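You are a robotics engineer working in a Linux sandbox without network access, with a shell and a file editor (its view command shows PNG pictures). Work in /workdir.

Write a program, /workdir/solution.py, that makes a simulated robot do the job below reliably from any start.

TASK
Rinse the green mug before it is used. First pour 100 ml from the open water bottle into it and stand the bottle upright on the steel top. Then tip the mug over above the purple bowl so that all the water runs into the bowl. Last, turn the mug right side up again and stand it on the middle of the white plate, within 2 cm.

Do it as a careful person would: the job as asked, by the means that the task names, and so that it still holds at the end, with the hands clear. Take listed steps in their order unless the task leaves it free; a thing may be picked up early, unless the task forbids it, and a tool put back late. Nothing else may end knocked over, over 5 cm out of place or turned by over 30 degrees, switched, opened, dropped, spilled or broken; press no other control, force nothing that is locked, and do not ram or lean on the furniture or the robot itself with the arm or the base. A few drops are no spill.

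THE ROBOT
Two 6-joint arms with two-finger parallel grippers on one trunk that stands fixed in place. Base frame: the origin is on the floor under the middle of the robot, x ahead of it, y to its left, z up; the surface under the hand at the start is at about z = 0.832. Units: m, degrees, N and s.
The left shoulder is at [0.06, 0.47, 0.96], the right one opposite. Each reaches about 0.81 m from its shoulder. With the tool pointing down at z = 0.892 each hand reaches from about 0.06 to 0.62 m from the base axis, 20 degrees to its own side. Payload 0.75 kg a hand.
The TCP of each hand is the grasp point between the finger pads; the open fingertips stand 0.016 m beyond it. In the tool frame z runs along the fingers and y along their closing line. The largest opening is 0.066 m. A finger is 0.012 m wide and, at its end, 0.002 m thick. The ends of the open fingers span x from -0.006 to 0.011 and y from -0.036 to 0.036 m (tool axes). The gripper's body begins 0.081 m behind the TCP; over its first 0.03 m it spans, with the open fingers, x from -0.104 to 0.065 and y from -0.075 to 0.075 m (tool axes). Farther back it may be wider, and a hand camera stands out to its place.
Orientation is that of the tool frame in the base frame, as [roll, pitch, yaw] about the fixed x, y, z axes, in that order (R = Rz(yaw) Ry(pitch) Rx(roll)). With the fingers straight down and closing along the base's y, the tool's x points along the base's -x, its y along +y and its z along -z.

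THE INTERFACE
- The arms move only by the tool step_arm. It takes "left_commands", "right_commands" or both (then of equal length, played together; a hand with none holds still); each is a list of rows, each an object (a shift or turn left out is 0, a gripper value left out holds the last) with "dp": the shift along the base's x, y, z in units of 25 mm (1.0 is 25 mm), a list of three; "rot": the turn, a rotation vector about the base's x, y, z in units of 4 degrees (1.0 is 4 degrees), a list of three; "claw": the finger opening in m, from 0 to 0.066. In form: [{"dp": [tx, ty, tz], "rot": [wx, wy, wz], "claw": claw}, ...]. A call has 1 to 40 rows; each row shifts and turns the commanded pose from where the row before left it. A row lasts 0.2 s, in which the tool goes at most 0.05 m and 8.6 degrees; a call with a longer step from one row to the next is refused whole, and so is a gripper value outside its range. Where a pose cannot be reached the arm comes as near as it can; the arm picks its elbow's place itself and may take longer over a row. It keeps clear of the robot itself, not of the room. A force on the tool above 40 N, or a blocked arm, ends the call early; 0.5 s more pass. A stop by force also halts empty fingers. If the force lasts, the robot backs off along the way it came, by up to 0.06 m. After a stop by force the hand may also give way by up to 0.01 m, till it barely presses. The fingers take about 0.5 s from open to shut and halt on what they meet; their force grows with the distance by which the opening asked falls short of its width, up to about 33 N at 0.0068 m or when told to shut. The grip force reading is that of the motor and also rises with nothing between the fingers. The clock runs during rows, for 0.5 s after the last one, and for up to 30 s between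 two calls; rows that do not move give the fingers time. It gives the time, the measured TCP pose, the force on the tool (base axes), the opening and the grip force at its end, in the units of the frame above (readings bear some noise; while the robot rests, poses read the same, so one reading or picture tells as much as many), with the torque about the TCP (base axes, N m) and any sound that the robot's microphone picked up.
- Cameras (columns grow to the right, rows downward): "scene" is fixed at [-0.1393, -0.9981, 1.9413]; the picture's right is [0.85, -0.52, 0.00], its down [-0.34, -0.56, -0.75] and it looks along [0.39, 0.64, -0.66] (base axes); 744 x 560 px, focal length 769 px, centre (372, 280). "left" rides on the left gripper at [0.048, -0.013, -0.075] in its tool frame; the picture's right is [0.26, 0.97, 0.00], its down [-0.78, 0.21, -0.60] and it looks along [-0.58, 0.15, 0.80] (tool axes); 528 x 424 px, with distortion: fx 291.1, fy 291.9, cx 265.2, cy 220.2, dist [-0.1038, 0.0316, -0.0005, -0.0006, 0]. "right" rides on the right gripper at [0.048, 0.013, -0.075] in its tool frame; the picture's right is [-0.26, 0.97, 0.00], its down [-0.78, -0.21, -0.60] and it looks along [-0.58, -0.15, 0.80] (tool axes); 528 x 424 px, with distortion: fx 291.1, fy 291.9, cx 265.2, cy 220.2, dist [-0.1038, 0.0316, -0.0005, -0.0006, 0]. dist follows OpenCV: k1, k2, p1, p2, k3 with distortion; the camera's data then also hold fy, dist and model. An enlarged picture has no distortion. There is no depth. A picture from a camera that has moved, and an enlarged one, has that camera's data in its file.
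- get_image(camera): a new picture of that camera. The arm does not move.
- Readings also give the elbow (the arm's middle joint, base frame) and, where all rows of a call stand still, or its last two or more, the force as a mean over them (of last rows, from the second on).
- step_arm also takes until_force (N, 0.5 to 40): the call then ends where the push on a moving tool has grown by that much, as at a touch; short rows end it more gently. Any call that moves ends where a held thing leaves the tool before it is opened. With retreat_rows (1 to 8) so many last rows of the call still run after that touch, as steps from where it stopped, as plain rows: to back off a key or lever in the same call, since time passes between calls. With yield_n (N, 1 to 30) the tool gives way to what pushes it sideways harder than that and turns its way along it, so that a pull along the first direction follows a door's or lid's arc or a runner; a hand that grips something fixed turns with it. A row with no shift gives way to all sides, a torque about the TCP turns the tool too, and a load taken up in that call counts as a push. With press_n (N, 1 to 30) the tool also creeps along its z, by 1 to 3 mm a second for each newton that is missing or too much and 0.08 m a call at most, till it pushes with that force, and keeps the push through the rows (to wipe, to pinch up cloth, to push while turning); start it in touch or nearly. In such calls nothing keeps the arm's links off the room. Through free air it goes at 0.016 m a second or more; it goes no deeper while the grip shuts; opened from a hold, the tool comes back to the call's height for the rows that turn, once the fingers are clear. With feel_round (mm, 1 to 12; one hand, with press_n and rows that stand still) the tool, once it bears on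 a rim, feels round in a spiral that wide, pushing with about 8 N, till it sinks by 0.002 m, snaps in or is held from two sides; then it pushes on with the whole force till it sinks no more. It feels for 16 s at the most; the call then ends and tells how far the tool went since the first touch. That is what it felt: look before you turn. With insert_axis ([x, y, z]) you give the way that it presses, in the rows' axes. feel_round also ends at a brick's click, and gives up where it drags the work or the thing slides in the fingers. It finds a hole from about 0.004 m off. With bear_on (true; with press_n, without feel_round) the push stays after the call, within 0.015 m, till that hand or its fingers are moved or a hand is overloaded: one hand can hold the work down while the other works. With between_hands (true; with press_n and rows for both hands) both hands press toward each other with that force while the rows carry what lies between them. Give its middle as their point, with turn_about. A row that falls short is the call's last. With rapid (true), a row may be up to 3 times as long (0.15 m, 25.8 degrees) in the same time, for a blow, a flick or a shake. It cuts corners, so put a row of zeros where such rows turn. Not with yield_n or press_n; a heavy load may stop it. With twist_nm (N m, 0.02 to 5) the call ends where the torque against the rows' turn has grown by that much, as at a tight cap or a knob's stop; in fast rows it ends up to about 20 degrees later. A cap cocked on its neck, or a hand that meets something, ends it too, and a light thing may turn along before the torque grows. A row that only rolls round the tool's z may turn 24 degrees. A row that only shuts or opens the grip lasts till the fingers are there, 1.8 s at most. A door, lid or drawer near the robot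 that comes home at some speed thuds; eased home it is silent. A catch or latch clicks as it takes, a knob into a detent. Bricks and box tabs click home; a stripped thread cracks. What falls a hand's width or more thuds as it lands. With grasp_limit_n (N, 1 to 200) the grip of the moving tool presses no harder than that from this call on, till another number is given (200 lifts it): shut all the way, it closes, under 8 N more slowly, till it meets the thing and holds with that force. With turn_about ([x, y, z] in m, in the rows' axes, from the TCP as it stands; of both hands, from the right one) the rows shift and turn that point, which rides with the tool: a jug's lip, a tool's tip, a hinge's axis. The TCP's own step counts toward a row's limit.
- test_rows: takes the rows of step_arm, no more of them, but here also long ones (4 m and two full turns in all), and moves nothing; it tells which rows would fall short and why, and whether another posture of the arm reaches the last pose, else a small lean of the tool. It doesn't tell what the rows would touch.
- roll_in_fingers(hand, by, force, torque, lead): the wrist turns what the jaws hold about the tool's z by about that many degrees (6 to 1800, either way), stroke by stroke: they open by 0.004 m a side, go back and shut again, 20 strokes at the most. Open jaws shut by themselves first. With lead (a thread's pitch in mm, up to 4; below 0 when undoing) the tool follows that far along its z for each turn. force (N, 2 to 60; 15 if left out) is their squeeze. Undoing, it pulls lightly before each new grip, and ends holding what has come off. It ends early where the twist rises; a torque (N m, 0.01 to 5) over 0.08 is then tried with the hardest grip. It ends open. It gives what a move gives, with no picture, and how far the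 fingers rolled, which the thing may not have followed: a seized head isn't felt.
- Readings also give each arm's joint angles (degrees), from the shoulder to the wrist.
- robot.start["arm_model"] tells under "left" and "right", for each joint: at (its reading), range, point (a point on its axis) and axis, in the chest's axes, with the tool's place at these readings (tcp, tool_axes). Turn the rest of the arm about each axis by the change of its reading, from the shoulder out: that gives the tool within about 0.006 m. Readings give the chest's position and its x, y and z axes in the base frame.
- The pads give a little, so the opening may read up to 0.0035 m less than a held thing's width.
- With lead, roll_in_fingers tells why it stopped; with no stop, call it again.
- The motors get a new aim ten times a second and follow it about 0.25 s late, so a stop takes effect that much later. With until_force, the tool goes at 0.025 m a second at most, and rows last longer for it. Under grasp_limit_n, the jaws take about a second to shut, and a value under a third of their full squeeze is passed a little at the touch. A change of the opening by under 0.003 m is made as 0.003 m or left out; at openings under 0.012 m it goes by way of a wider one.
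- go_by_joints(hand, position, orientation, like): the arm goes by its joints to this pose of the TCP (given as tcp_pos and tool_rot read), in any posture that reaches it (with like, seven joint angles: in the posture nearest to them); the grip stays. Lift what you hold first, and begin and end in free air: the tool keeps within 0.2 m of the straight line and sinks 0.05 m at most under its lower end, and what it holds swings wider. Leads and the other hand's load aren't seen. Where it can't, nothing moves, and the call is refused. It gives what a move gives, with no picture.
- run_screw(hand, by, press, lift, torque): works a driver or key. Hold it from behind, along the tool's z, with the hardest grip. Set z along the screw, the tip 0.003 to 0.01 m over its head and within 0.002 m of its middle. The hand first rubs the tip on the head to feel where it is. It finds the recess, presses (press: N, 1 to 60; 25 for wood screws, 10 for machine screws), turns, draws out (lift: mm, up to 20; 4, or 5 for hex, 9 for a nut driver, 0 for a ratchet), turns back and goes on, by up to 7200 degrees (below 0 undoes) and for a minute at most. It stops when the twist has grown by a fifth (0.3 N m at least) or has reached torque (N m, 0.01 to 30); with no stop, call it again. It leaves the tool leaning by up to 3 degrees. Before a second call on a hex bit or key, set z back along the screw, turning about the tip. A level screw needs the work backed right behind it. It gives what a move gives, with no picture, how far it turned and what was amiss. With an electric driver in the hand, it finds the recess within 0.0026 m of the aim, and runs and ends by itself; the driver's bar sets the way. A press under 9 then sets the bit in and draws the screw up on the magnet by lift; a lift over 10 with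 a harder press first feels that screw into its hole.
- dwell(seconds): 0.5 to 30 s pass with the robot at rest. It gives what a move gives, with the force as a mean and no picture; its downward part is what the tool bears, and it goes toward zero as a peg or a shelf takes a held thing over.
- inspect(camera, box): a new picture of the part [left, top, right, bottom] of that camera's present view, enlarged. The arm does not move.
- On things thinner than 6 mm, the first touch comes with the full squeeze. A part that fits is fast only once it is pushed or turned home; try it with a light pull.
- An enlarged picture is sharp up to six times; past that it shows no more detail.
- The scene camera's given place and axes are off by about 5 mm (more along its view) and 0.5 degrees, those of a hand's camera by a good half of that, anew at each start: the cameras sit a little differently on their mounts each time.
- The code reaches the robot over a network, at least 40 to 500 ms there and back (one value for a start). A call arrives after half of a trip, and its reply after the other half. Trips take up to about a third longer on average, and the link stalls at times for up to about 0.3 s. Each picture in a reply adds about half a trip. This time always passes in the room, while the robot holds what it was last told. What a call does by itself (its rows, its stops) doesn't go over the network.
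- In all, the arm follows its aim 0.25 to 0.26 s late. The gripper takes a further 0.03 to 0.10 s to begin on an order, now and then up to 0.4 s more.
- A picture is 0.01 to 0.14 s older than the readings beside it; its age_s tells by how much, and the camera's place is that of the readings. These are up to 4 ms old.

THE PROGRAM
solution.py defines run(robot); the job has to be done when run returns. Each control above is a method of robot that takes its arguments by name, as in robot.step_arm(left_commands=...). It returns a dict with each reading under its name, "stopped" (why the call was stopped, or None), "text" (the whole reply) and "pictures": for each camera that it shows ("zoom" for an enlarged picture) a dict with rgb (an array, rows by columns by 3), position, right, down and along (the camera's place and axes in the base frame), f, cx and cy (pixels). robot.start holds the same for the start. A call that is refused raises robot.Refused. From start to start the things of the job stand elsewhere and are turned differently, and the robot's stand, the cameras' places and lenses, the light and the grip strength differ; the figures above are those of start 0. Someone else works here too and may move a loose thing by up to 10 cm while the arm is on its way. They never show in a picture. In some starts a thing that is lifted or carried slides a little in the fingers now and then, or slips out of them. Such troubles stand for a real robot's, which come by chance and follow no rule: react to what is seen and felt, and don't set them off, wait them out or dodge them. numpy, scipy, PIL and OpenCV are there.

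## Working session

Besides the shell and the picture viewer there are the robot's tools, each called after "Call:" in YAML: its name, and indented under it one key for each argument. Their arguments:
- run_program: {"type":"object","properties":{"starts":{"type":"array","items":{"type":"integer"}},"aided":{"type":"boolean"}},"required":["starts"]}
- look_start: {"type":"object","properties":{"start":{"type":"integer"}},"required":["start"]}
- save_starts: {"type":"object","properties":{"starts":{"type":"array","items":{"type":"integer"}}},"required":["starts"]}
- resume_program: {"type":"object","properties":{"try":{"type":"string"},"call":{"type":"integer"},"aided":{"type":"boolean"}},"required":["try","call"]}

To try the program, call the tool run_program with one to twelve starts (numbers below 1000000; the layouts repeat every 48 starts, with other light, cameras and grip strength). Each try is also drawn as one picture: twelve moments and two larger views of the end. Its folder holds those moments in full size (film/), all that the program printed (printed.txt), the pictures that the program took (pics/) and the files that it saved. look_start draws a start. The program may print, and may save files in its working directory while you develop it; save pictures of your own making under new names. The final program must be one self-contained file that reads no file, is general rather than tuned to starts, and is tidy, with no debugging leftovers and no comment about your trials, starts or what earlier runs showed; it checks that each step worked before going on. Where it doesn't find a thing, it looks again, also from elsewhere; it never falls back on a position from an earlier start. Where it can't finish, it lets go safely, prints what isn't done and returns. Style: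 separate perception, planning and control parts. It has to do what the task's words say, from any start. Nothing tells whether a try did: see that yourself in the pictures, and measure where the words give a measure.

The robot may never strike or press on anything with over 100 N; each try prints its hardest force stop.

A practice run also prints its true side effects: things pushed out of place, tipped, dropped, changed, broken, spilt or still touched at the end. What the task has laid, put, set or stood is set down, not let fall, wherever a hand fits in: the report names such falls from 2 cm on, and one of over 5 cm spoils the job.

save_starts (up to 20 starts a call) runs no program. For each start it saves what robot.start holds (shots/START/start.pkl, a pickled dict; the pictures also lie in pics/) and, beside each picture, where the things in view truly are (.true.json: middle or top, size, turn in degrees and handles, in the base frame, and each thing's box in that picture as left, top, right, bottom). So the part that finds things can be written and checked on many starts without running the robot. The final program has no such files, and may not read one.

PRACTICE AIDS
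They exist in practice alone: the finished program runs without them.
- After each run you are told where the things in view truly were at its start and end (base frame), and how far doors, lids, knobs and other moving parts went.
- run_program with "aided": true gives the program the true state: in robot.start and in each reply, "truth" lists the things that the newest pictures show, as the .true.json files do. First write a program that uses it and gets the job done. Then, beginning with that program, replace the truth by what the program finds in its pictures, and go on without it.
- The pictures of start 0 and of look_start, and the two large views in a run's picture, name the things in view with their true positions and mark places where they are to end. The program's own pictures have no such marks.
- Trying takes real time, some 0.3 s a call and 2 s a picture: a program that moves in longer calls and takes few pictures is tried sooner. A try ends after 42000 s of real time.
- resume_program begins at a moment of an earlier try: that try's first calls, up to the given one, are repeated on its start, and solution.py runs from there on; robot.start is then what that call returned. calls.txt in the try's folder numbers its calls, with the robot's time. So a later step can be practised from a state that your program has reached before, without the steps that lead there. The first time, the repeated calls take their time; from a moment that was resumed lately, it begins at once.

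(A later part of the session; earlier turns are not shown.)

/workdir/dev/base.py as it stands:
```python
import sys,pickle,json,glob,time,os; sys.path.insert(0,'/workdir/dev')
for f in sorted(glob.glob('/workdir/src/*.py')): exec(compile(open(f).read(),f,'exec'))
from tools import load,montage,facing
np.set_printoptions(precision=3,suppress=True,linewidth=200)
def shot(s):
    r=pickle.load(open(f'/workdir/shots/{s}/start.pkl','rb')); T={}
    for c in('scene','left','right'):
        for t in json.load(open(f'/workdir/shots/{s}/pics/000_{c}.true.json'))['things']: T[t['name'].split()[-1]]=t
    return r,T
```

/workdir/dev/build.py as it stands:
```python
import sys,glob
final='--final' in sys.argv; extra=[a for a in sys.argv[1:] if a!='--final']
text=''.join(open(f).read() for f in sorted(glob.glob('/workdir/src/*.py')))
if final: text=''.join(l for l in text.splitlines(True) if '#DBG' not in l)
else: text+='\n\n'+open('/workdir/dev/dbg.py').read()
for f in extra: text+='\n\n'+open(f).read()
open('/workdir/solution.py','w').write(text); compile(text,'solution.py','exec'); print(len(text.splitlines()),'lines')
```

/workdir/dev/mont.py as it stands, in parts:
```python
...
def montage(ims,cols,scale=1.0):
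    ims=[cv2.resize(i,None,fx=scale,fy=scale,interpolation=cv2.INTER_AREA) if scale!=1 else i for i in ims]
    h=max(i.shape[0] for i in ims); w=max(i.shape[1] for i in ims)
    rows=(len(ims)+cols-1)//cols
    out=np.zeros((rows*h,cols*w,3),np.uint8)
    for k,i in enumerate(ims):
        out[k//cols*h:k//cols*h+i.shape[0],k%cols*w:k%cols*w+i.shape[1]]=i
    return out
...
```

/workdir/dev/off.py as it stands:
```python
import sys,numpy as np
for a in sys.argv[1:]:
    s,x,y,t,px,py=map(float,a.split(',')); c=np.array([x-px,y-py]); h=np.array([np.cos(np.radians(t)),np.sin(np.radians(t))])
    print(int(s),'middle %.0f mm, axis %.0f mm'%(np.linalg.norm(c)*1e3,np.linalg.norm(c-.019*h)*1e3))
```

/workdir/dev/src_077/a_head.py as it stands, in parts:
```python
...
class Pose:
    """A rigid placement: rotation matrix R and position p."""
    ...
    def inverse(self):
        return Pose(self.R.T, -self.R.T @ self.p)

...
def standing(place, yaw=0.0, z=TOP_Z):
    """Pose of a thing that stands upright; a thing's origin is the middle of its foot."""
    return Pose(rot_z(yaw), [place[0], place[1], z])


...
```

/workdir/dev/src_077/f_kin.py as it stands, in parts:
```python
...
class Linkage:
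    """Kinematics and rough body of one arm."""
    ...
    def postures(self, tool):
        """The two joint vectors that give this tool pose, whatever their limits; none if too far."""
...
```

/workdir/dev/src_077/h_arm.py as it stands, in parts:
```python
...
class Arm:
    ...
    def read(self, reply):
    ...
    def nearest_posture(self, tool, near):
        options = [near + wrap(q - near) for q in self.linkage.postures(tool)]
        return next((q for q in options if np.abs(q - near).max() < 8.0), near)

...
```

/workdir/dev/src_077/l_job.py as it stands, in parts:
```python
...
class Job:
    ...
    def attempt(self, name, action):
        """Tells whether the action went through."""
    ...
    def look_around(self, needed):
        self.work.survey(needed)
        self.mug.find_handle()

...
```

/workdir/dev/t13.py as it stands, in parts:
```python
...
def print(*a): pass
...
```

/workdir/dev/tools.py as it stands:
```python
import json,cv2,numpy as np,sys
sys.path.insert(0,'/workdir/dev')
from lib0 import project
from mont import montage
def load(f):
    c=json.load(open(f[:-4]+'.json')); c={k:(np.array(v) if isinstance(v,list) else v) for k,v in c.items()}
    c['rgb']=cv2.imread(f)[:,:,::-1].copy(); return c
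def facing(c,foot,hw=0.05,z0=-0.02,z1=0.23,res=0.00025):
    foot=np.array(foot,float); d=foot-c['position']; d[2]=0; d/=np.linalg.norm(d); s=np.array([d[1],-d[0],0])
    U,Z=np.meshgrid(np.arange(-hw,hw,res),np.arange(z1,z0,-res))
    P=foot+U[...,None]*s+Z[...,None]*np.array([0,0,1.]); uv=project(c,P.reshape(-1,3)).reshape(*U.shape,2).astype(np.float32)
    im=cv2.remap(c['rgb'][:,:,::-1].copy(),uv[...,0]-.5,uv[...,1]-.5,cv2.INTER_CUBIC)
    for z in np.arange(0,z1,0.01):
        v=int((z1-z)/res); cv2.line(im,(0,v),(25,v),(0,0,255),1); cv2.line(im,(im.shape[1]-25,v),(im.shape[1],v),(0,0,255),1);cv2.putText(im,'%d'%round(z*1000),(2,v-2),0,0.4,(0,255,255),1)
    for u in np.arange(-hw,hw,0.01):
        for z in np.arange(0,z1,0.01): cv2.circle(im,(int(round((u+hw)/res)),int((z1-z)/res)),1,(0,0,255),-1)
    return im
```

View /workdir/runs/077_start35/film.png

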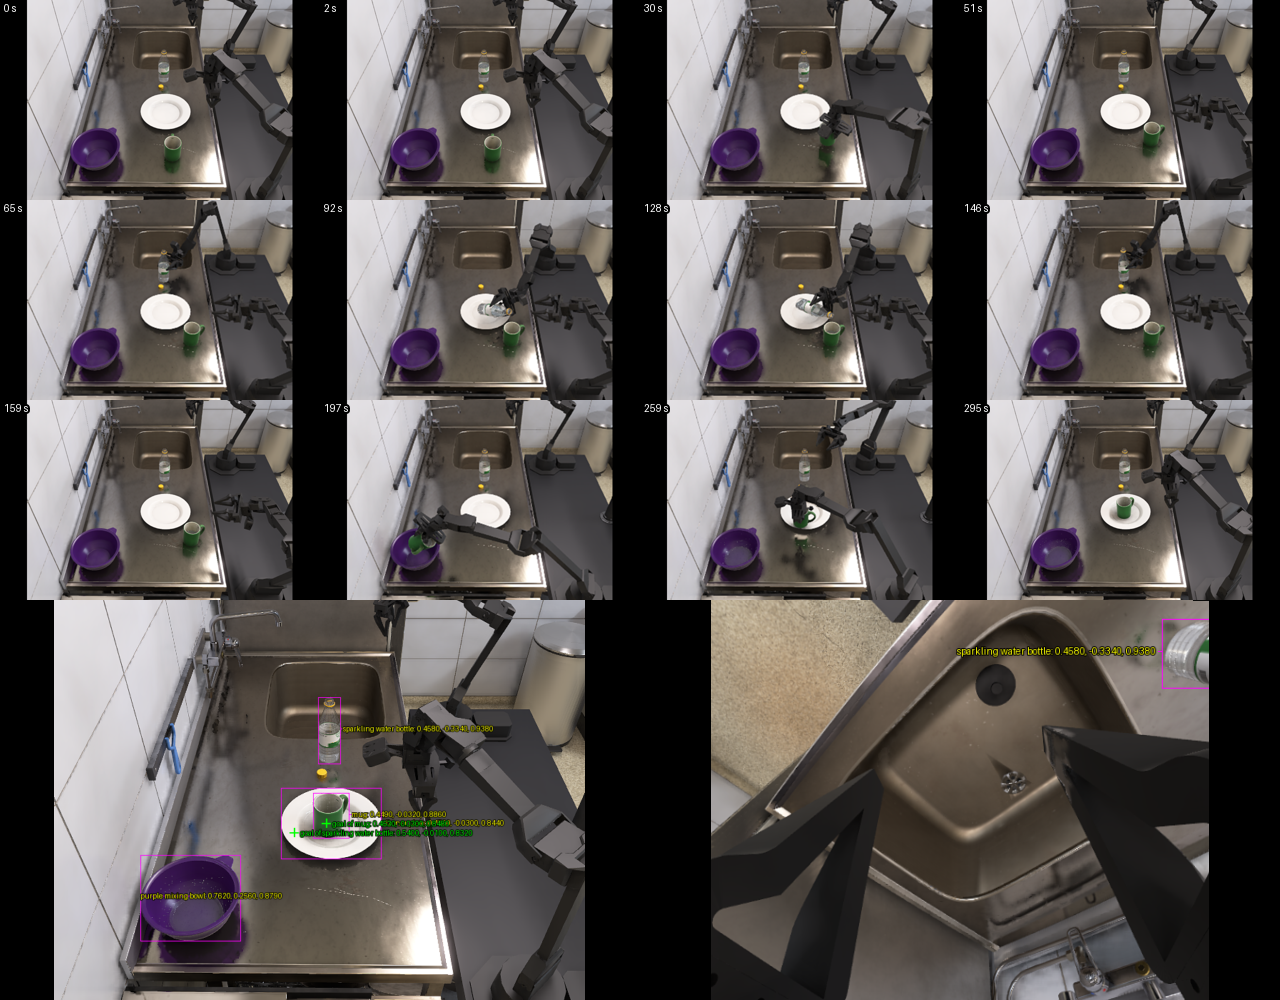

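```bash
cd /workdir; ls runs/077_start30/pics | sed -n '190,200p'; sed -n '192,196p' runs/077_start30/calls.txt; cat dev/mont.py; cat runs/077_start30/pics/$(ls runs/077_start30/pics | grep json | sed -n 100p)
```

```text
181_zoom.png
184_zoom.json
184_zoom.png
186_zoom.json
186_zoom.png
188_zoom.json
188_zoom.png
190_zoom.json
190_zoom.png
192_zoom.json
192_zoom.png
192 129.1 s step_arm
193 132.2 s dwell
194 132.2 s inspect
195 132.3 s get_image
196 132.5 s inspect
import sys,cv2,numpy as np
def montage(ims,cols,scale=1.0):
    ims=[cv2.resize(i,None,fx=scale,fy=scale,interpolation=cv2.INTER_AREA) if scale!=1 else i for i in ims]
    h=max(i.shape[0] for i in ims); w=max(i.shape[1] for i in ims)
    rows=(len(ims)+cols-1)//cols
    out=np.zeros((rows*h,cols*w,3),np.uint8)
    for k,i in enumerate(ims):
        out[k//cols*h:k//cols*h+i.shape[0],k%cols*w:k%cols*w+i.shape[1]]=i
    return out
if __name__=='__main__':
    out,cols,scale=sys.argv[1],int(sys.argv[2]),float(sys.argv[3])
    ims=[]
    for f in sys.argv[4:]:
        i=cv2.imread(f); cv2.putText(i,f[-32:],(4,16),0,0.55,(0,0,255),2); ims.append(i)
    cv2.imwrite(out,montage(ims,cols,scale))
{"position": [0.2985, 0.1418, 1.1724], "right": [-0.1031, -0.9709, 0.2162], "down": [-0.8496, -0.0271, -0.5267], "along": [0.5172, -0.238, -0.8222], "f": 797.2, "cx": 227.0, "cy": 126.4, "age_s": 0.046}
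```

```bash
cd /workdir; cat > dev/chk.py <<'E'
import sys,glob,cv2,numpy as np,os
sys.path.insert(0,'/workdir/dev'); from mont import montage
cols=[]
for d in sys.argv[2:]:
    dw=[int(l.split()[0]) for l in open(d+'/calls.txt') if 'dwell' in l]
    fs=[f'{d}/pics/{dw[-2]+1:03d}_zoom.png',f'{d}/pics/{dw[-1]+1:03d}_left.png',sorted(glob.glob(d+'/film/*'))[-1]]
    ims=[cv2.resize(cv2.imread(f),(380,300),interpolation=cv2.INTER_AREA) if os.path.exists(f) else np.zeros((300,380,3),np.uint8) for f in fs]
    cv2.putText(ims[0],d[-12:],(4,16),0,0.55,(0,0,255),2); cols.append(ims)
cv2.imwrite(sys.argv[1],montage([c[k] for k in range(3) for c in cols],len(cols)))
E
python3 dev/chk.py /tmp/m131.png runs/077_start3*
```

```text
(no output)
```

View /tmp/m131.png

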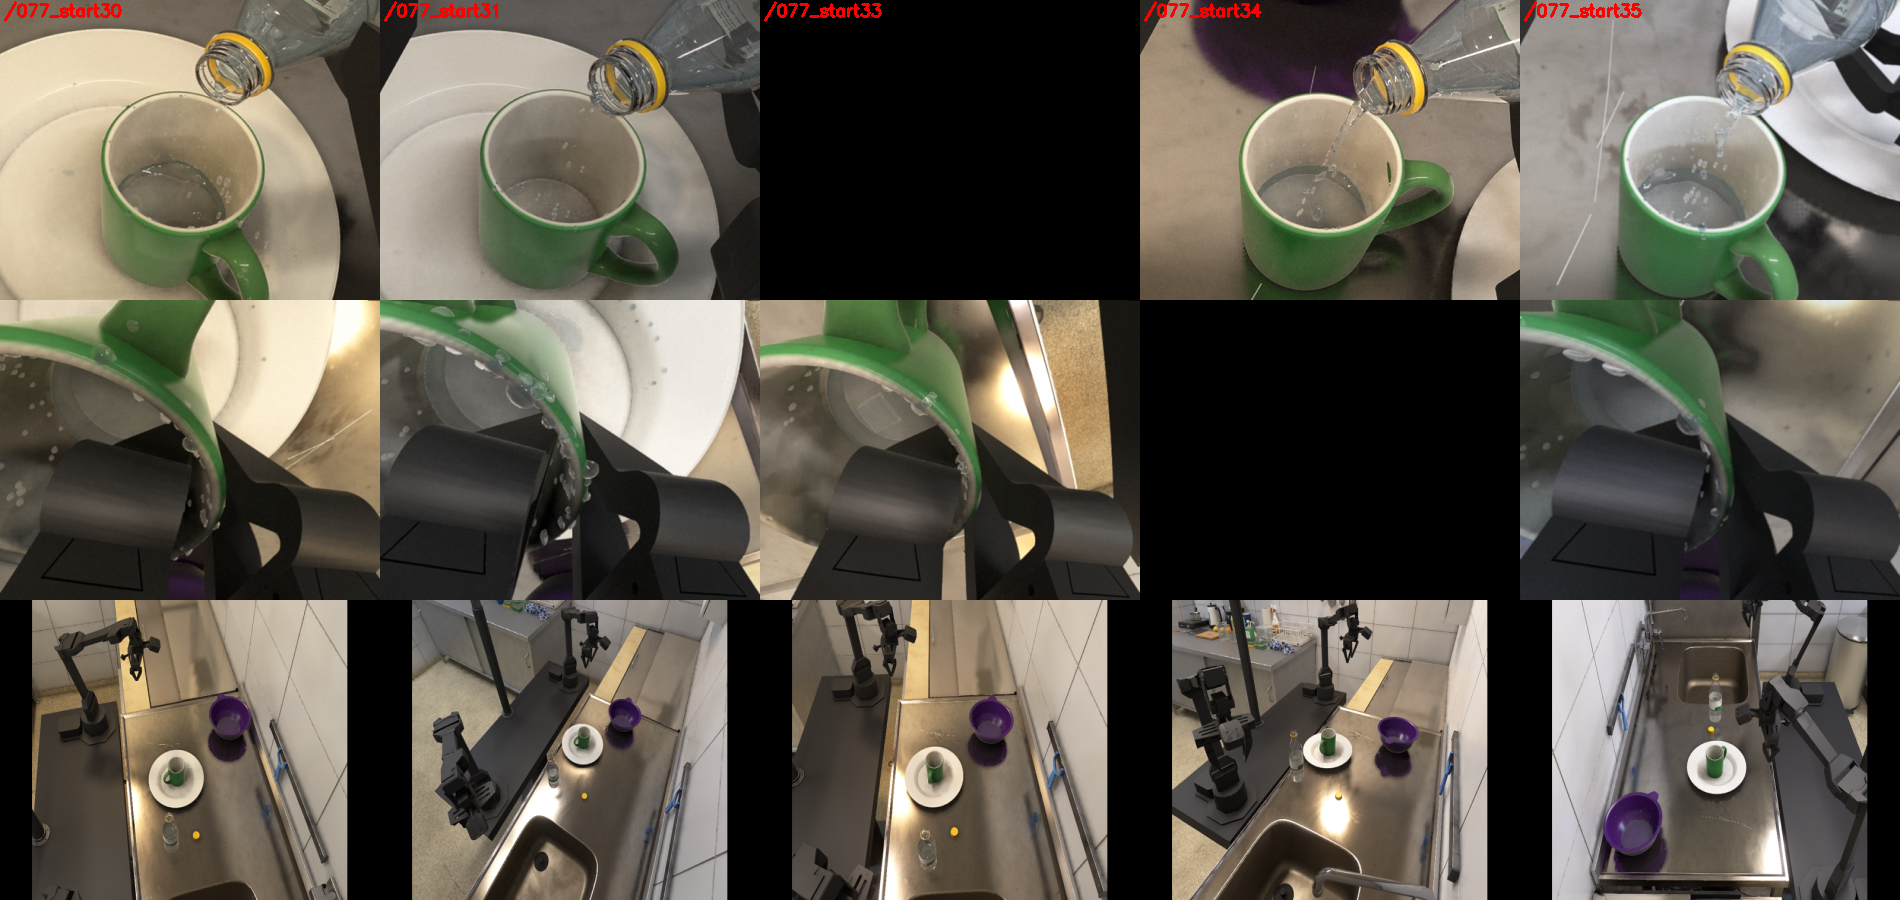

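```bash
cd /workdir; ls runs/077_start31/pics/*.png | sed 's/.*\///; s/.png//' | tr '\n' ' ' | cut -c1-2600; echo; awk '{printf "%s:%s ",$1,substr($4,1,4)}' runs/077_start31/calls.txt | cut -c1000-2400
```

```text
000_left 000_right 000_scene 001_scene 002_zoom 003_zoom 004_scene 005_zoom 006_scene 007_zoom 008_scene 009_zoom 010_scene 013_left 014_zoom 016_zoom 019_left 020_zoom 022_left 023_zoom 025_left 026_zoom 032_left 033_scene 034_zoom 035_scene 036_zoom 040_left 042_left 044_left 047_left 049_left 051_left 054_left 056_left 058_left 061_left 062_left 063_right 064_zoom 065_right 066_zoom 085_left 086_right 087_zoom 088_right 089_zoom 098_scene 099_zoom 100_scene 101_zoom 102_scene 103_zoom 105_zoom 108_zoom 110_zoom 116_zoom 121_right 123_right 124_left 125_zoom 128_zoom 129_right 132_right 133_left 134_zoom 136_left 137_zoom 138_zoom 140_zoom 141_right 144_zoom 146_zoom 148_zoom 150_zoom 152_zoom 155_zoom 157_zoom 159_zoom 161_zoom 163_zoom 165_zoom 168_zoom 170_zoom 172_zoom 174_zoom 176_zoom 179_zoom 181_zoom 183_zoom 185_zoom 187_zoom 189_zoom 192_zoom 195_zoom 196_right 200_zoom 201_right 205_zoom 206_right 209_zoom 210_scene 211_zoom 212_scene 213_zoom 214_right 216_right 218_right 235_zoom 239_scene 240_zoom 241_scene 242_zoom 243_scene 244_zoom 246_left 247_zoom 249_left 250_zoom 252_left 253_zoom 258_left 260_left 262_left 264_left 267_left 269_left 271_left 273_left 275_left 277_left 278_scene 279_zoom 281_scene 282_zoom 283_left 289_left 294_scene 295_zoom 297_left 299_left 301_left 303_left 305_left 307_left 309_left 312_left 314_left 316_left 317_left 318_right 319_zoom 320_right 321_zoom 335_left 336_right 337_zoom 338_right 339_zoom 342_right 343_zoom 344_right 345_zoom 351_scene 352_zoom 353_scene 354_zoom 355_scene 356_zoom 357_scene 358_zoom 359_scene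 361_left 362_zoom 363_zoom 365_left 366_zoom 368_left 369_zoom 375_left 376_zoom 382_left 383_scene 384_zoom 386_left 388_left 390_left 391_left 392_right 393_zoom 394_right 395_zoom 411_left 412_right 413_zoom 414_right 415_zoom 418_right 419_zoom 420_right 421_zoom 

124:insp 125:step 126:insp 127:step 128:insp 129:step 130:insp 131:step 132:insp 133:step 134:insp 135:step 136:insp 137:step 138:insp 139:step 140:insp 141:step 142:insp 143:step 144:insp 145:step 146:insp 147:step 148:insp 149:step 150:insp 151:step 152:insp 153:step 154:insp 155:step 156:insp 157:step 158:insp 159:step 160:insp 161:step 162:insp 163:step 164:insp 165:step 166:insp 167:step 168:insp 169:step 170:dwel 171:insp 172:get_ 173:step 174:dwel 175:insp 176:get_ 177:step 178:dwel 179:insp 180:get_ 181:step 182:dwel 183:insp 184:get_ 185:insp 186:get_ 187:insp 188:get_ 189:step 190:get_ 191:step 192:get_ 193:step 194:step 195:step 196:step 197:step 198:step 199:step 200:step 201:step 202:step 203:step 204:step 205:step 206:step 207:insp 208:go_b 209:go_b 210:go_b 211:get_ 212:insp 213:get_ 214:insp 215:get_ 216:insp 217:go_b 218:get_ 219:insp 220:step 221:get_ 222:insp 223:step 224:get_ 225:insp 226:step 227:step 228:step 229:get_ 230:step 231:get_ 232:step 233:get_ 234:step 235:get_ 236:step 237:get_ 238:step 239:get_ 240:step 241:get_ 242:step 243:get_ 244:step 245:get_ 246:step 247:get_ 248:get_ 249:insp 250:step 251:get_ 252:insp 253:get_ 254:step 255:step 256:step 257:dwel 258:get_ 259:step 260:step 261:step 262:get_ 263:insp 264:go_b 265:get_ 266:step 267:get_ 268:step 269:get_ 270:step 271:get_ 272:step 273:get_ 274:step 275:get_ 276:step 277:get_ 278:step 279:ge
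```

```bash
cd /workdir; cat > dev/chk.py <<'E'
import sys,glob,cv2,numpy as np,os
sys.path.insert(0,'/workdir/dev'); from mont import montage
def index(d):
    calls=[l.split() for l in open(d+'/calls.txt')]; pc=[int(c[0]) for c in calls if c[3] in('inspect','get_image')]
    pics=sorted(glob.glob(d+'/pics/*.png'))[3:]; assert len(pics)==len(pc),(len(pics),len(pc))
    return dict(zip(pc,pics)),[int(c[0]) for c in calls if c[3]=='dwell']
if __name__=='__main__':
  cols=[]
  for d in sys.argv[2:]:
    P,dw=index(d)
    fs=[P[dw[-2]+1],P[dw[-1]+1],P[max(P)-2]]
    ims=[cv2.resize(cv2.imread(f),(380,300),interpolation=cv2.INTER_AREA) for f in fs]
    cv2.putText(ims[0],d[-12:],(4,16),0,0.55,(0,0,255),2); cols.append(ims)
  cv2.imwrite(sys.argv[1],montage([c[k] for k in range(3) for c in cols],len(cols)))
E
python3 dev/chk.py /tmp/m132.png runs/077_start3*; cd runs/077_start31/pics; python3 /workdir/dev/mont.py /tmp/m133.png 6 0.6 {174,176,179,181,183,185,187,189,192,195,200,205,209}_zoom.png 247_zoom.png 267_left.png 269_left.png 319_zoom.png 419_zoom.png
```

```text
(no output)
```

View /tmp/m132.png

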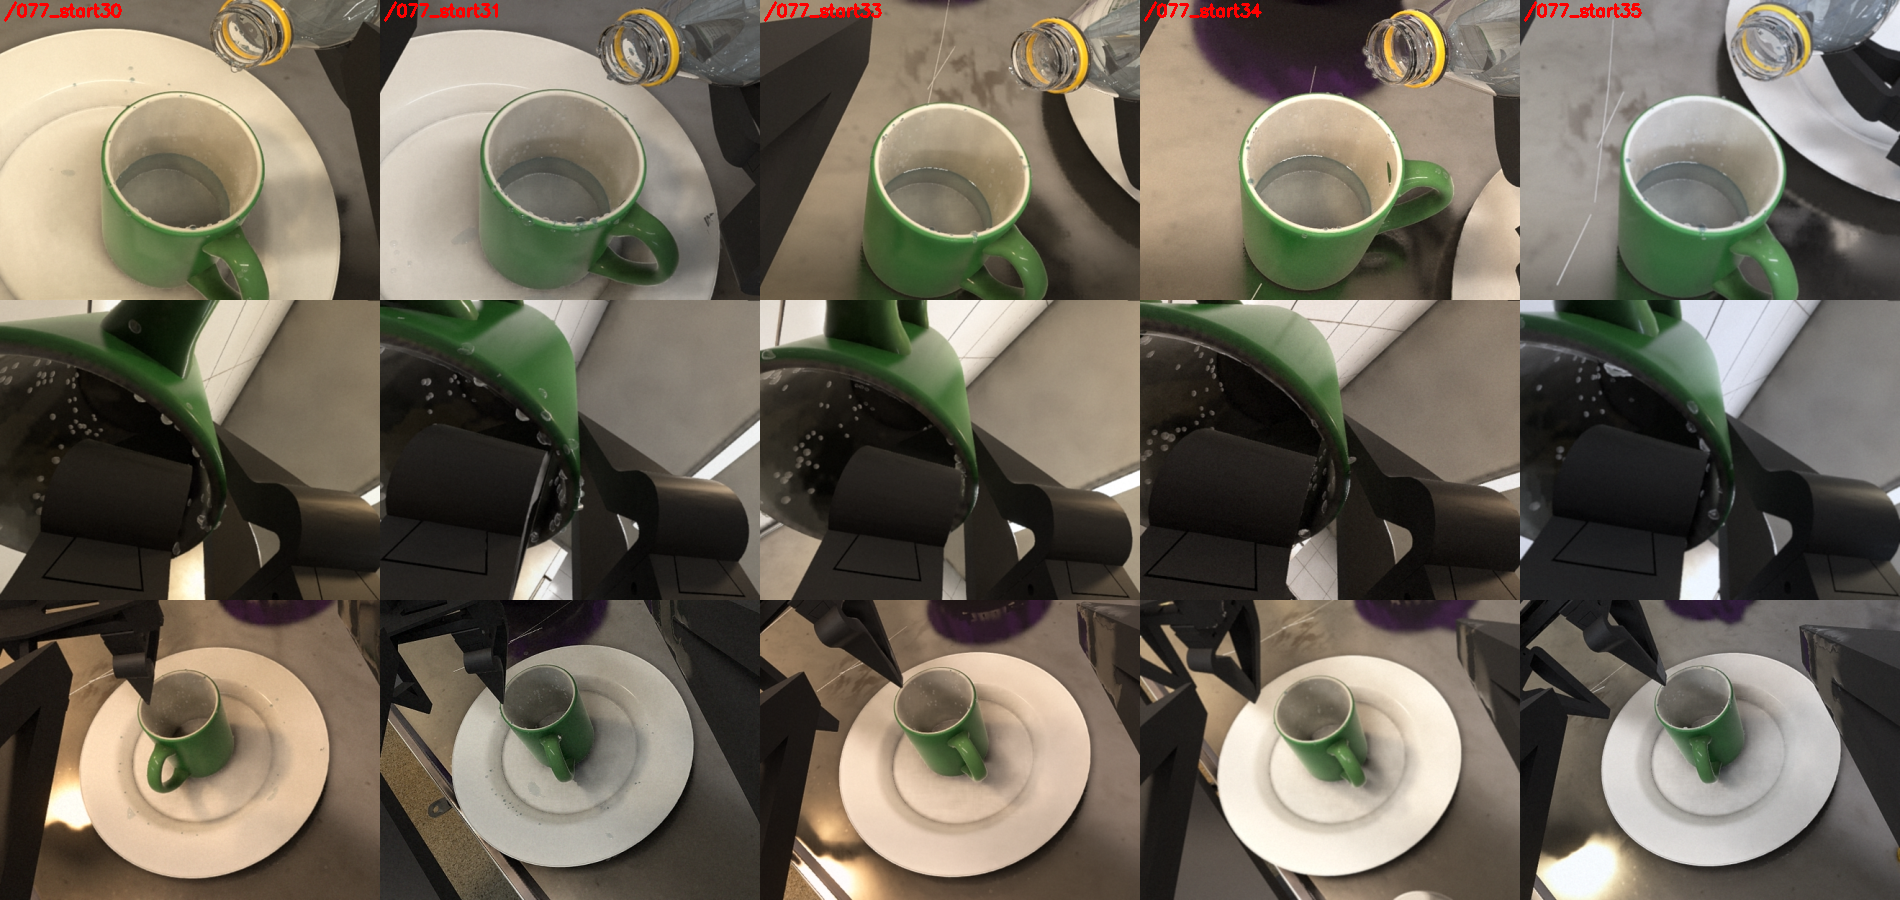

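View /tmp/m133.png

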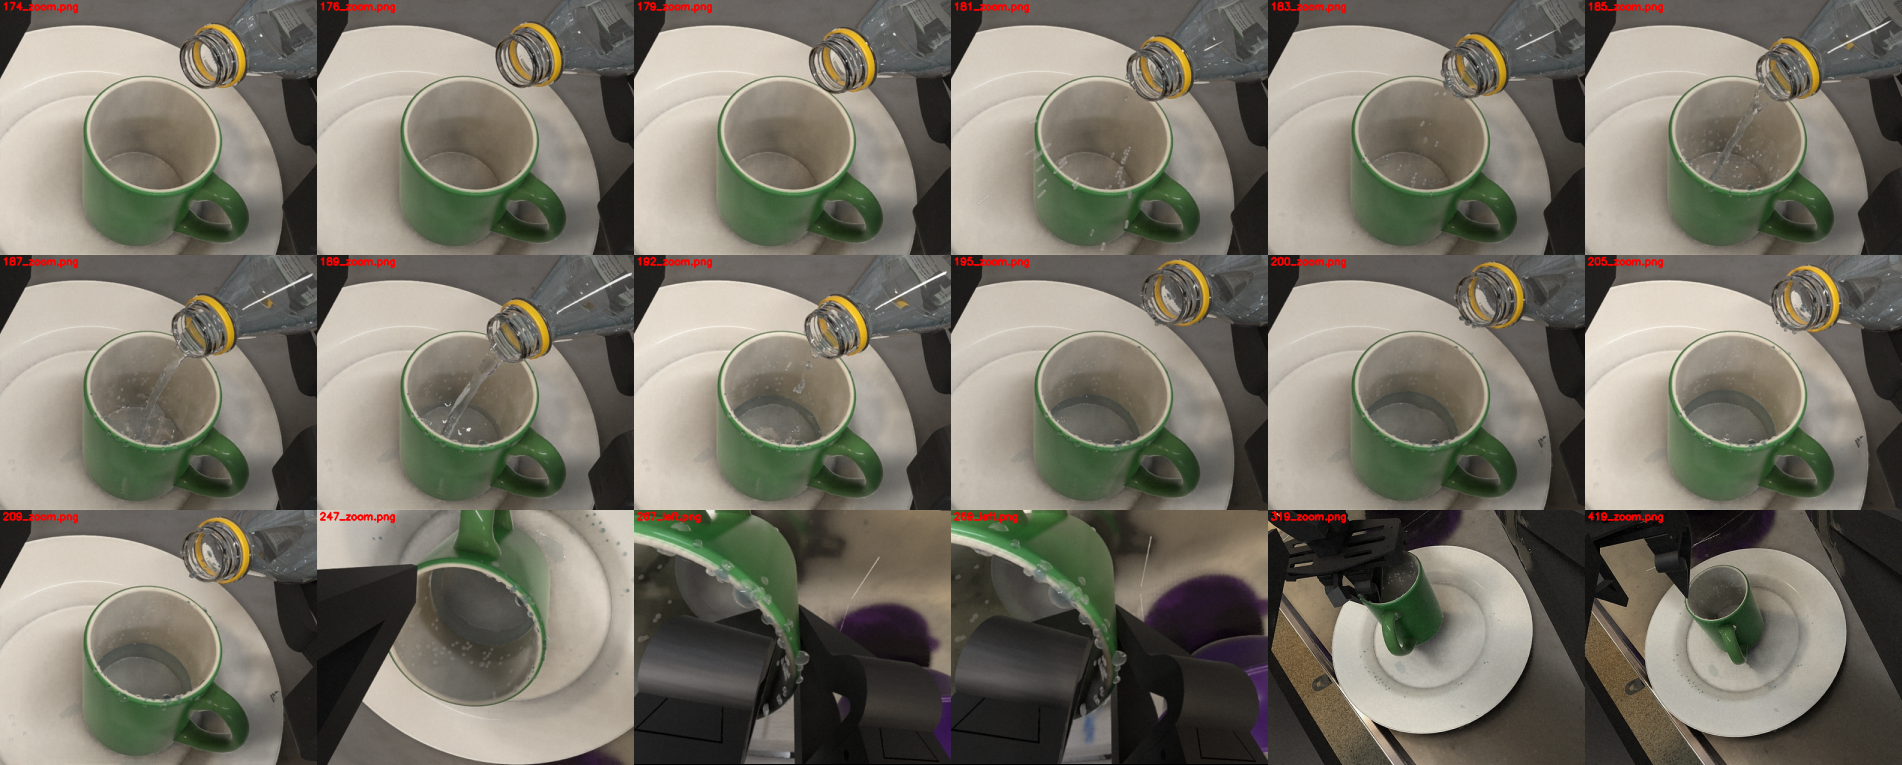

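Call:
run_program:
  starts: [36,37,38,39,40]

```text
start 36: the program ran to its end; ended at 443 s after 353 calls; force stops 0; side effects: none; picture: runs/078_start36/film.png
truly, at the start (base frame, m): sparkling water bottle middle [0.31, -0.33, 0.938], turned 68.0 degrees; mug middle [0.273, 0.242, 0.879], turned -90.0 degrees; purple mixing bowl middle [0.697, 0.205, 0.879], turned 98.0 degrees; dinner plate middle [0.317, -0.077, 0.844], turned 4.0 degrees; lid middle [0.48, -0.25, 0.838], turned -90.0 degrees
truly, at the end (base frame, m): sparkling water bottle middle [0.307, -0.333, 0.938], turned 72.0 degrees; mug middle [0.312, -0.081, 0.886], turned -137.0 degrees; steel draining top top [0.54, -0.01, 0.832], turned -90.0 degrees; purple mixing bowl middle [0.697, 0.205, 0.879], turned 98.0 degrees; dinner plate middle [0.317, -0.077, 0.844], turned 4.0 degrees
The mug holds 102 ml.
Trouble while trying to stand the mug on the plate: the mug stands 17 mm off the plate's middle
The job is done.

start 37: the program ran to its end; ended at 353 s after 322 calls; force stops 0; side effects: none; picture: runs/078_start37/film.png
truly, at the start (base frame, m): sparkling water bottle middle [0.392, -0.394, 0.938], turned 83.0 degrees; mug middle [0.365, 0.261, 0.879], turned -90.0 degrees; steel draining top top [0.54, -0.01, 0.832], turned -90.0 degrees; purple mixing bowl middle [0.681, 0.11, 0.879], turned 91.0 degrees; dinner plate middle [0.393, -0.062, 0.844], turned 81.0 degrees; lid middle [0.48, -0.25, 0.838], turned -90.0 degrees
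truly, at the end (base frame, m): sparkling water bottle middle [0.384, -0.388, 0.938], turned 48.0 degrees; mug middle [0.399, -0.057, 0.886], turned 58.0 degrees; steel draining top top [0.54, -0.01, 0.832], turned -90.0 degrees; purple mixing bowl middle [0.681, 0.11, 0.879], turned 91.0 degrees; dinner plate middle [0.393, -0.062, 0.844], turned 81.0 degrees
truly, parts that move: tap spout turns from 0 (shut) to -50 (open) degrees: 0 at the start, 0 to 0 on the way, 0 at the end
The mug holds 102 ml.
Trouble while trying to empty the mug into the bowl: the left arm was stopped: stopped in row 6 (left hand): the held thing left the tool; the commanded pose is now the measured one
The job is done.

start 38: the program ran to its end; ended at 571 s after 426 calls; force stops 7, the hardest at 40 N; side effects: none; picture: runs/078_start38/film.png
truly, at the start (base frame, m): sparkling water bottle middle [0.293, -0.257, 0.938], turned 172.0 degrees; mug middle [0.375, 0.317, 0.879], turned -90.0 degrees; steel draining top top [0.59, 0.04, 0.832], turned -90.0 degrees; purple mixing bowl middle [0.772, 0.309, 0.879], turned -96.0 degrees; dinner plate middle [0.395, 0.074, 0.844], turned -15.0 degrees
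truly, at the end (base frame, m): sparkling water bottle middle [0.293, -0.256, 0.938], turned 179.0 degrees; mug middle [0.404, 0.072, 0.886], turned 14.0 degrees; steel draining top top [0.59, 0.04, 0.832], turned -90.0 degrees; purple mixing bowl middle [0.772, 0.309, 0.879], turned -96.0 degrees; dinner plate middle [0.395, 0.074, 0.844], turned -15.0 degrees
The mug holds 100 ml.
Trouble while trying to empty the mug into the bowl: the left arm was stopped: stopped in row 7 (left hand): the force on the tool passed its limit at 40 N (the readings are from after the stop); the commanded pose is now the measured one
The job is done.

start 39: the program ran to its end; ended at 412 s after 405 calls; force stops 0; side effects: none; picture: runs/078_start39/film.png
truly, at the start (base frame, m): sparkling water bottle middle [0.467, -0.296, 0.938], turned -107.0 degrees; mug middle [0.368, 0.276, 0.879], turned -90.0 degrees; steel draining top top [0.54, 0.04, 0.832], turned -90.0 degrees; purple mixing bowl middle [0.718, 0.334, 0.879], turned -116.0 degrees; dinner plate middle [0.419, -0.022, 0.844], turned 178.0 degrees
truly, at the end (base frame, m): sparkling water bottle middle [0.47, -0.293, 0.938], turned -106.0 degrees; mug middle [0.41, -0.021, 0.886], turned -165.0 degrees; steel draining top top [0.54, 0.04, 0.832], turned -90.0 degrees; purple mixing bowl middle [0.718, 0.334, 0.879], turned -116.0 degrees; dinner plate middle [0.419, -0.022, 0.844], turned 178.0 degrees
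truly, parts that move: tap spout turns from 0 (shut) to -50 (open) degrees: 0 at the start, 0 to 0 on the way, 0 at the end
Trouble while trying to pour 100 ml into the mug: the mug has slid too far in the fingers
Trouble while trying to pour 100 ml into the mug: the mug has slid too far in the fingers
The mug holds 99 ml.
The job is done.

start 40: the program ran to its end; ended at 336 s after 260 calls; force stops 0; side effects: none; picture: runs/078_start40/film.png
truly, at the start (base frame, m): sparkling water bottle middle [0.361, -0.351, 0.938], turned 105.0 degrees; mug middle [0.256, 0.216, 0.879], turned -90.0 degrees; steel draining top top [0.54, -0.01, 0.832], turned -90.0 degrees; purple mixing bowl middle [0.535, 0.271, 0.879], turned -170.0 degrees; dinner plate middle [0.369, -0.024, 0.844], turned -92.0 degrees; lid middle [0.48, -0.25, 0.838], turned -90.0 degrees
truly, at the end (base frame, m): sparkling water bottle middle [0.353, -0.347, 0.938], turned 86.0 degrees; mug middle [0.363, -0.027, 0.886], turned -156.0 degrees; steel draining top top [0.54, -0.01, 0.832], turned -90.0 degrees; purple mixing bowl middle [0.535, 0.271, 0.879], turned -170.0 degrees; dinner plate middle [0.369, -0.024, 0.844], turned -92.0 degrees
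The mug holds 99 ml.
The job is done.
```

```bash
cd /workdir; python3 dev/off.py 36,.312,-.081,-137,.317,-.077 37,.399,-.057,58,.393,-.062 38,.404,.072,14,.395,.074 39,.41,-.021,-165,.419,-.022 40,.363,-.027,-156,.369,-.024; python3 dev/chk.py /tmp/m134.png runs/078_start*; sed -n '215,400p' runs/078_start38/calls.txt | grep -v 'get_image$\|inspect$' | cut -c1-110 | paste - - - 
```

```text
36 middle 6 mm, axis 13 mm
37 middle 8 mm, axis 12 mm
38 middle 9 mm, axis 12 mm
39 middle 9 mm, axis 11 mm
40 middle 7 mm, axis 12 mm
215 258.1 s step_arm	216 259.1 s step_arm	217 260.2 s step_arm
218 261.3 s step_arm	219 262.3 s step_arm	220 263.4 s step_arm
221 265.0 s step_arm	222 268.8 s step_arm	224 270.9 s go_by_joints
225 274.5 s go_by_joints	226 276.0 s go_by_joints	233 282.7 s go_by_joints
236 286.5 s step_arm	237 287.6 s step_arm	238 288.8 s step_arm
241 291.1 s step_arm	242 292.4 s step_arm	245 296.2 s step_arm
246 297.3 s step_arm	247 299.6 s step_arm	248 301.2 s step_arm
250 303.4 s step_arm	252 305.6 s step_arm	254 307.8 s step_arm
256 310.0 s step_arm	258 312.3 s step_arm	260 314.5 s step_arm
262 316.7 s step_arm	264 318.8 s step_arm	266 321.2 s step_arm
268 323.3 s step_arm	272 333.1 s step_arm	276 336.8 s step_arm
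277 338.7 s step_arm	278 340.7 s step_arm	279 342.8 s step_arm
280 345.0 s step_arm	281 347.0 s step_arm	282 351.8 s step_arm
283 360.7 s step_arm	284 363.9 s step_arm	285 366.8 s step_arm
286 368.2 s step_arm	292 372.6 s step_arm	294 374.4 s step_arm
296 377.0 s step_arm	297 378.3 s step_arm	298 379.7 s step_arm
299 381.2 s step_arm	300 382.7 s step_arm	301 383.7 s step_arm
302 385.0 s step_arm	303 386.0 s step_arm	304 387.1 s step_arm
305 388.2 s step_arm	306 389.6 s step_arm	307 390.7 s step_arm
308 391.7 s step_arm	309 392.8 s step_arm	310 395.9 s step_arm
311 398.9 s step_arm	312 400.5 s step_arm	313 403.1 s go_by_joints
323 411.2 s go_by_joints	333 419.9 s go_by_joints	336 423.4 s step_arm
339 425.5 s step_arm	342 429.4 s step_arm	343 431.8 s step_arm
344 433.4 s step_arm	346 435.4 s step_arm	348 438.1 s step_arm
350 441.1 s step_arm	352 444.4 s step_arm	354 446.9 s step_arm
358 457.4 s step_arm	359 458.7 s step_arm	363 469.1 s step_arm
364 478.0 s step_arm	365 480.4 s step_arm	366 482.7 s dwell
368 492.1 s step_arm	369 501.0 s step_arm	370 504.7 s step_arm
371 507.5 s step_arm	374 511.6 s go_by_joints	376 513.6 s step_arm
378 516.6 s step_arm	380 519.8 s step_arm	382 522.0 s step_arm
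384 524.2 s step_arm	386 526.4 s step_arm	388 528.6 s step_arm
390 530.9 s step_arm	392 533.3 s step_arm	399 538.6 s step_arm
400 539.6 s step_arm		
```

View /tmp/m134.png

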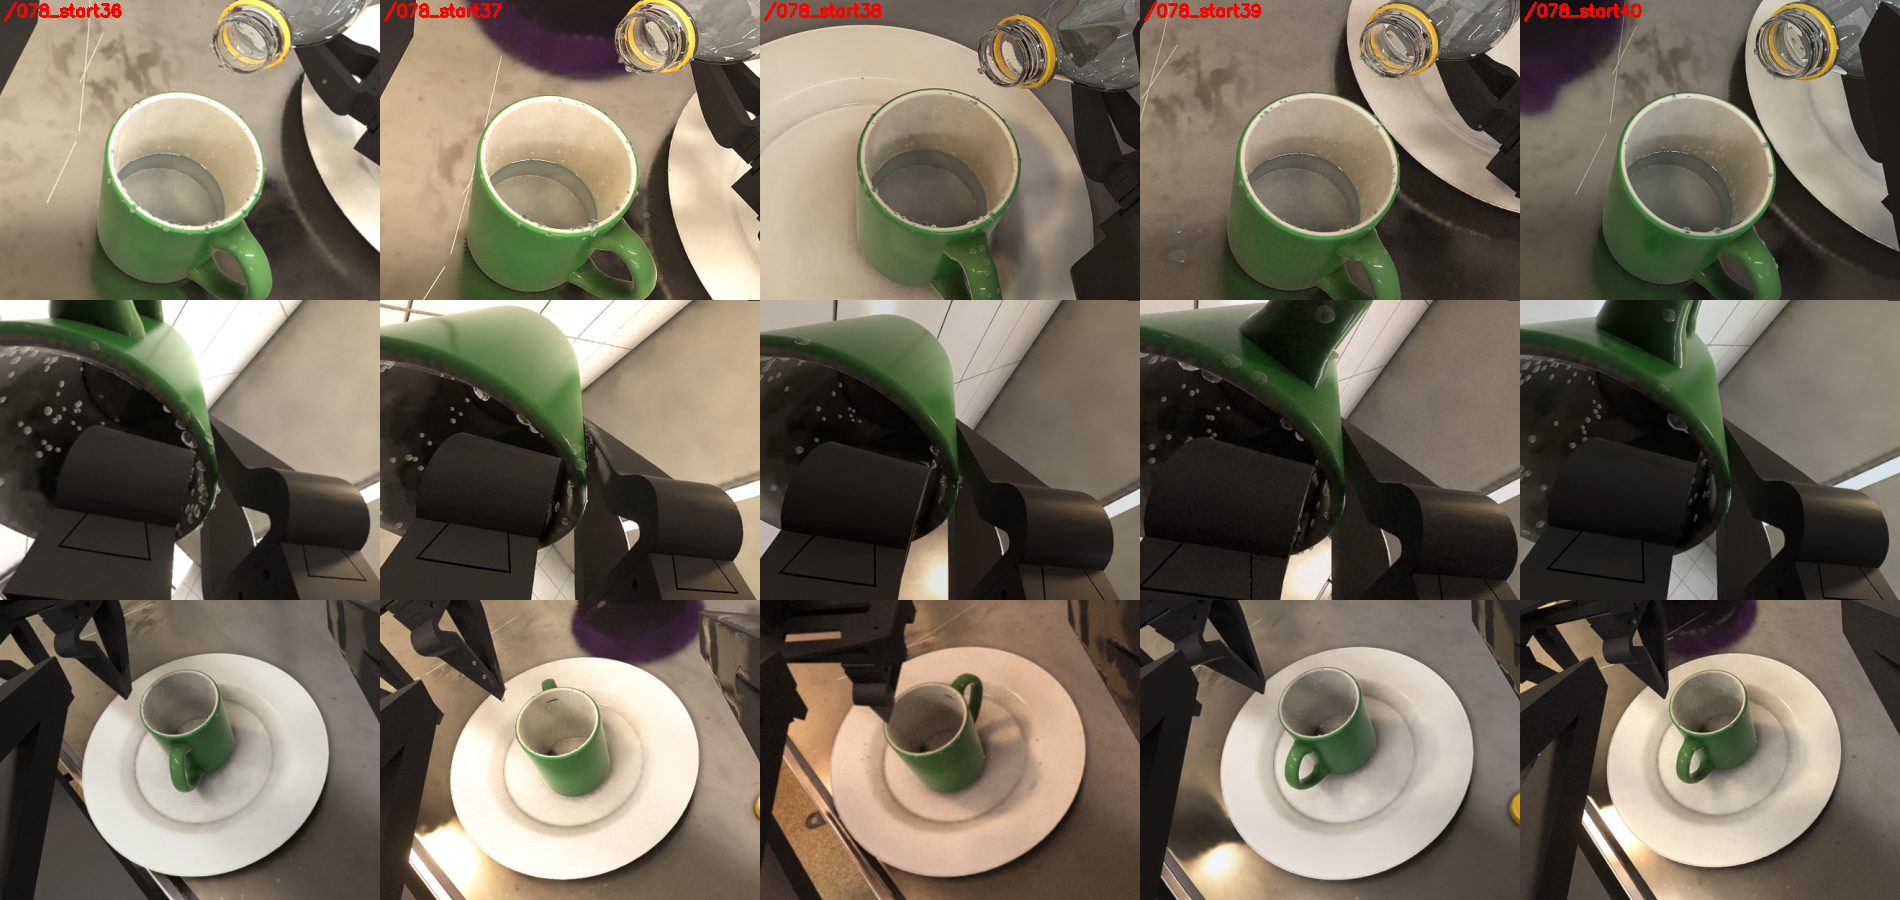

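View /workdir/runs/078_start38/film.png

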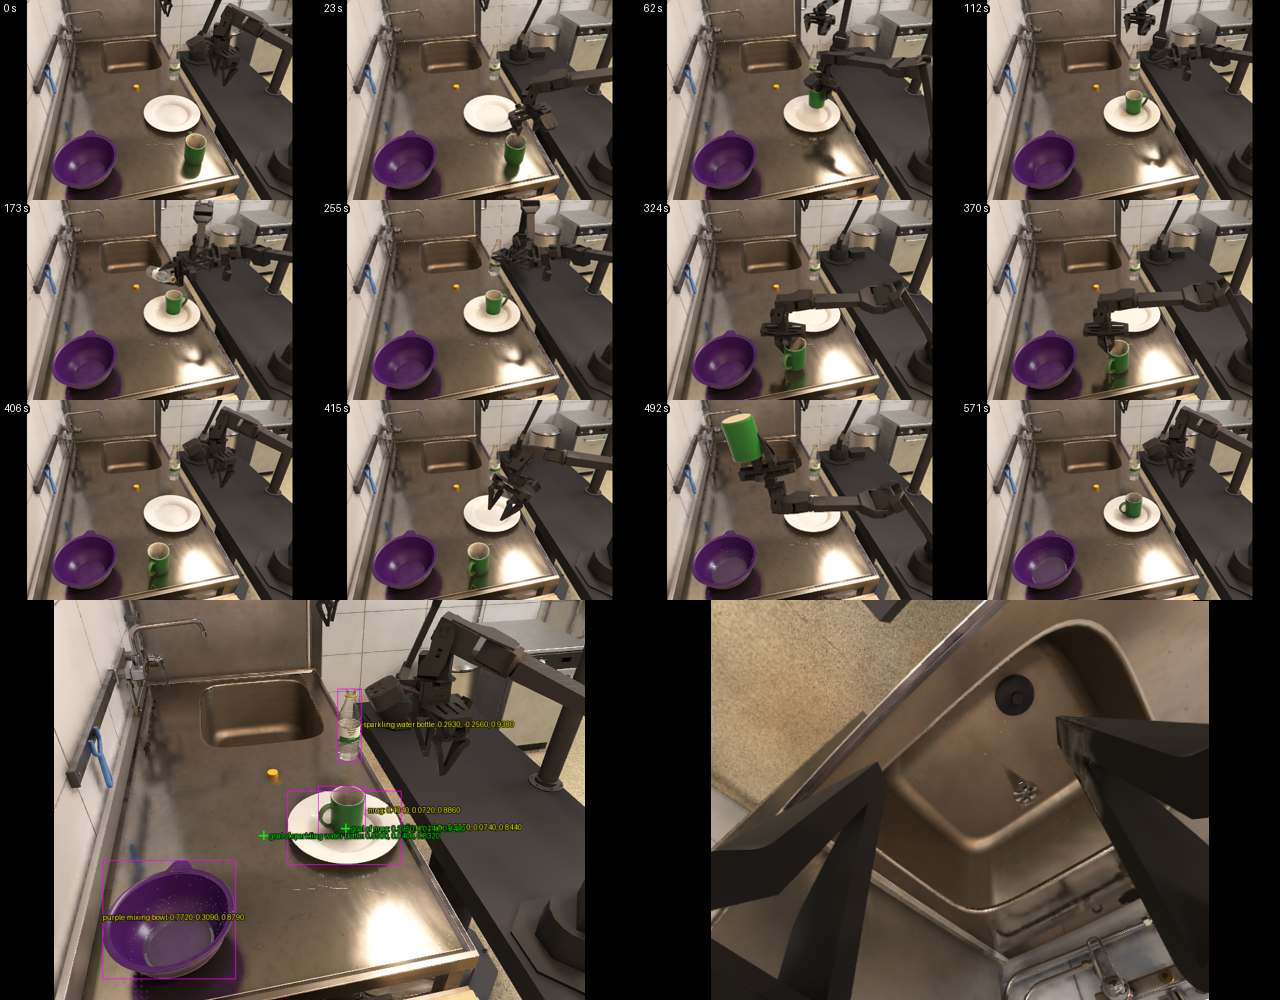

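```bash
cd /workdir; cat > dev/p21.py <<'E'
def run(robot):
    job=Job(robot); job.ATTEMPTS=1; w=job.work; a=w.left; m=job.mug
    w.things[Bottle]=standing([.293,-.256]); N=(Mug,Bowl,Plate)
    send=a.send
    def logged(c):
        q=a.joints.copy(); rows=[a.nearest_posture(t,q)[[1,2,4]].round(1).tolist() for t in c[:8]]; send(c)
        if m.tipping: print('@@ send',len(c),q[[1,2,4]].round(1),'->',a.joints[[1,2,4]].round(1),a.force,a.stopped and a.stopped[:17],rows)
    a.send=logged
    job.steps=job.steps[2:3]
    job.look_around(N); job.attempt('empty',m.empty); job.attempt('back',m.turn_back)
E
python3 dev/build.py dev/p21.py; python3 - <<'E'
import sys,json; sys.path.insert(0,'/workdir/dev'); from chk import index
exec(open('/workdir/dev/base.py').read())
d='/workdir/runs/078_start38'; P,dw=index(d); L=Linkage('left')
r,T=shot(38); a=Pose(Rotation.from_euler("xyz", r["left_tool_rot"], degrees=True).as_matrix(), r["left_tcp_pos"])
def cam(j): return Pose(Rotation.from_matrix(np.column_stack([j['right'],j['down'],j['along']])).as_matrix(),j['position'])
M=a.inverse()@cam(r['pictures']['left'])
for c in (249,269,275,291,345,355,362,367):
    t=cam(json.load(open(P[c][:-3]+'json')))@M.inverse(); print(c,P[c][-13:],min(L.postures(t),key=lambda q:abs(q[3])).round(1))
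import os; os.system('python3 /workdir/dev/mont.py /tmp/m135.png 4 0.8 '+' '.join(P[c] for c in (249,269,275,291,273,274,361,362)))
E
```

```text
2362 lines
249 /281_left.png [52.4 30.3 77.6  3.6 69.1 88.6]
269 /302_left.png [ 15.4  36.8  60.4  -0.2  83.2 -88.6]
275 /308_left.png [ 12.   44.4  39.9   0.6  47.8 -90.2]
291 /325_left.png [ 15.4  34.7  63.7  -0.1  82.7 -86.7]
345 /380_left.png [13.5 20.9 94.4  3.2 62.2 87. ]
355 /391_left.png [ 15.4  39.9  55.9   0.5  85.1 -88.6]
362 /398_left.png [ 12.1  43.1  41.4  -0.   46.6 -90.8]
367 /403_left.png [ 12.4  48.8  57.7   0.3 -75.8 -89.7]
```

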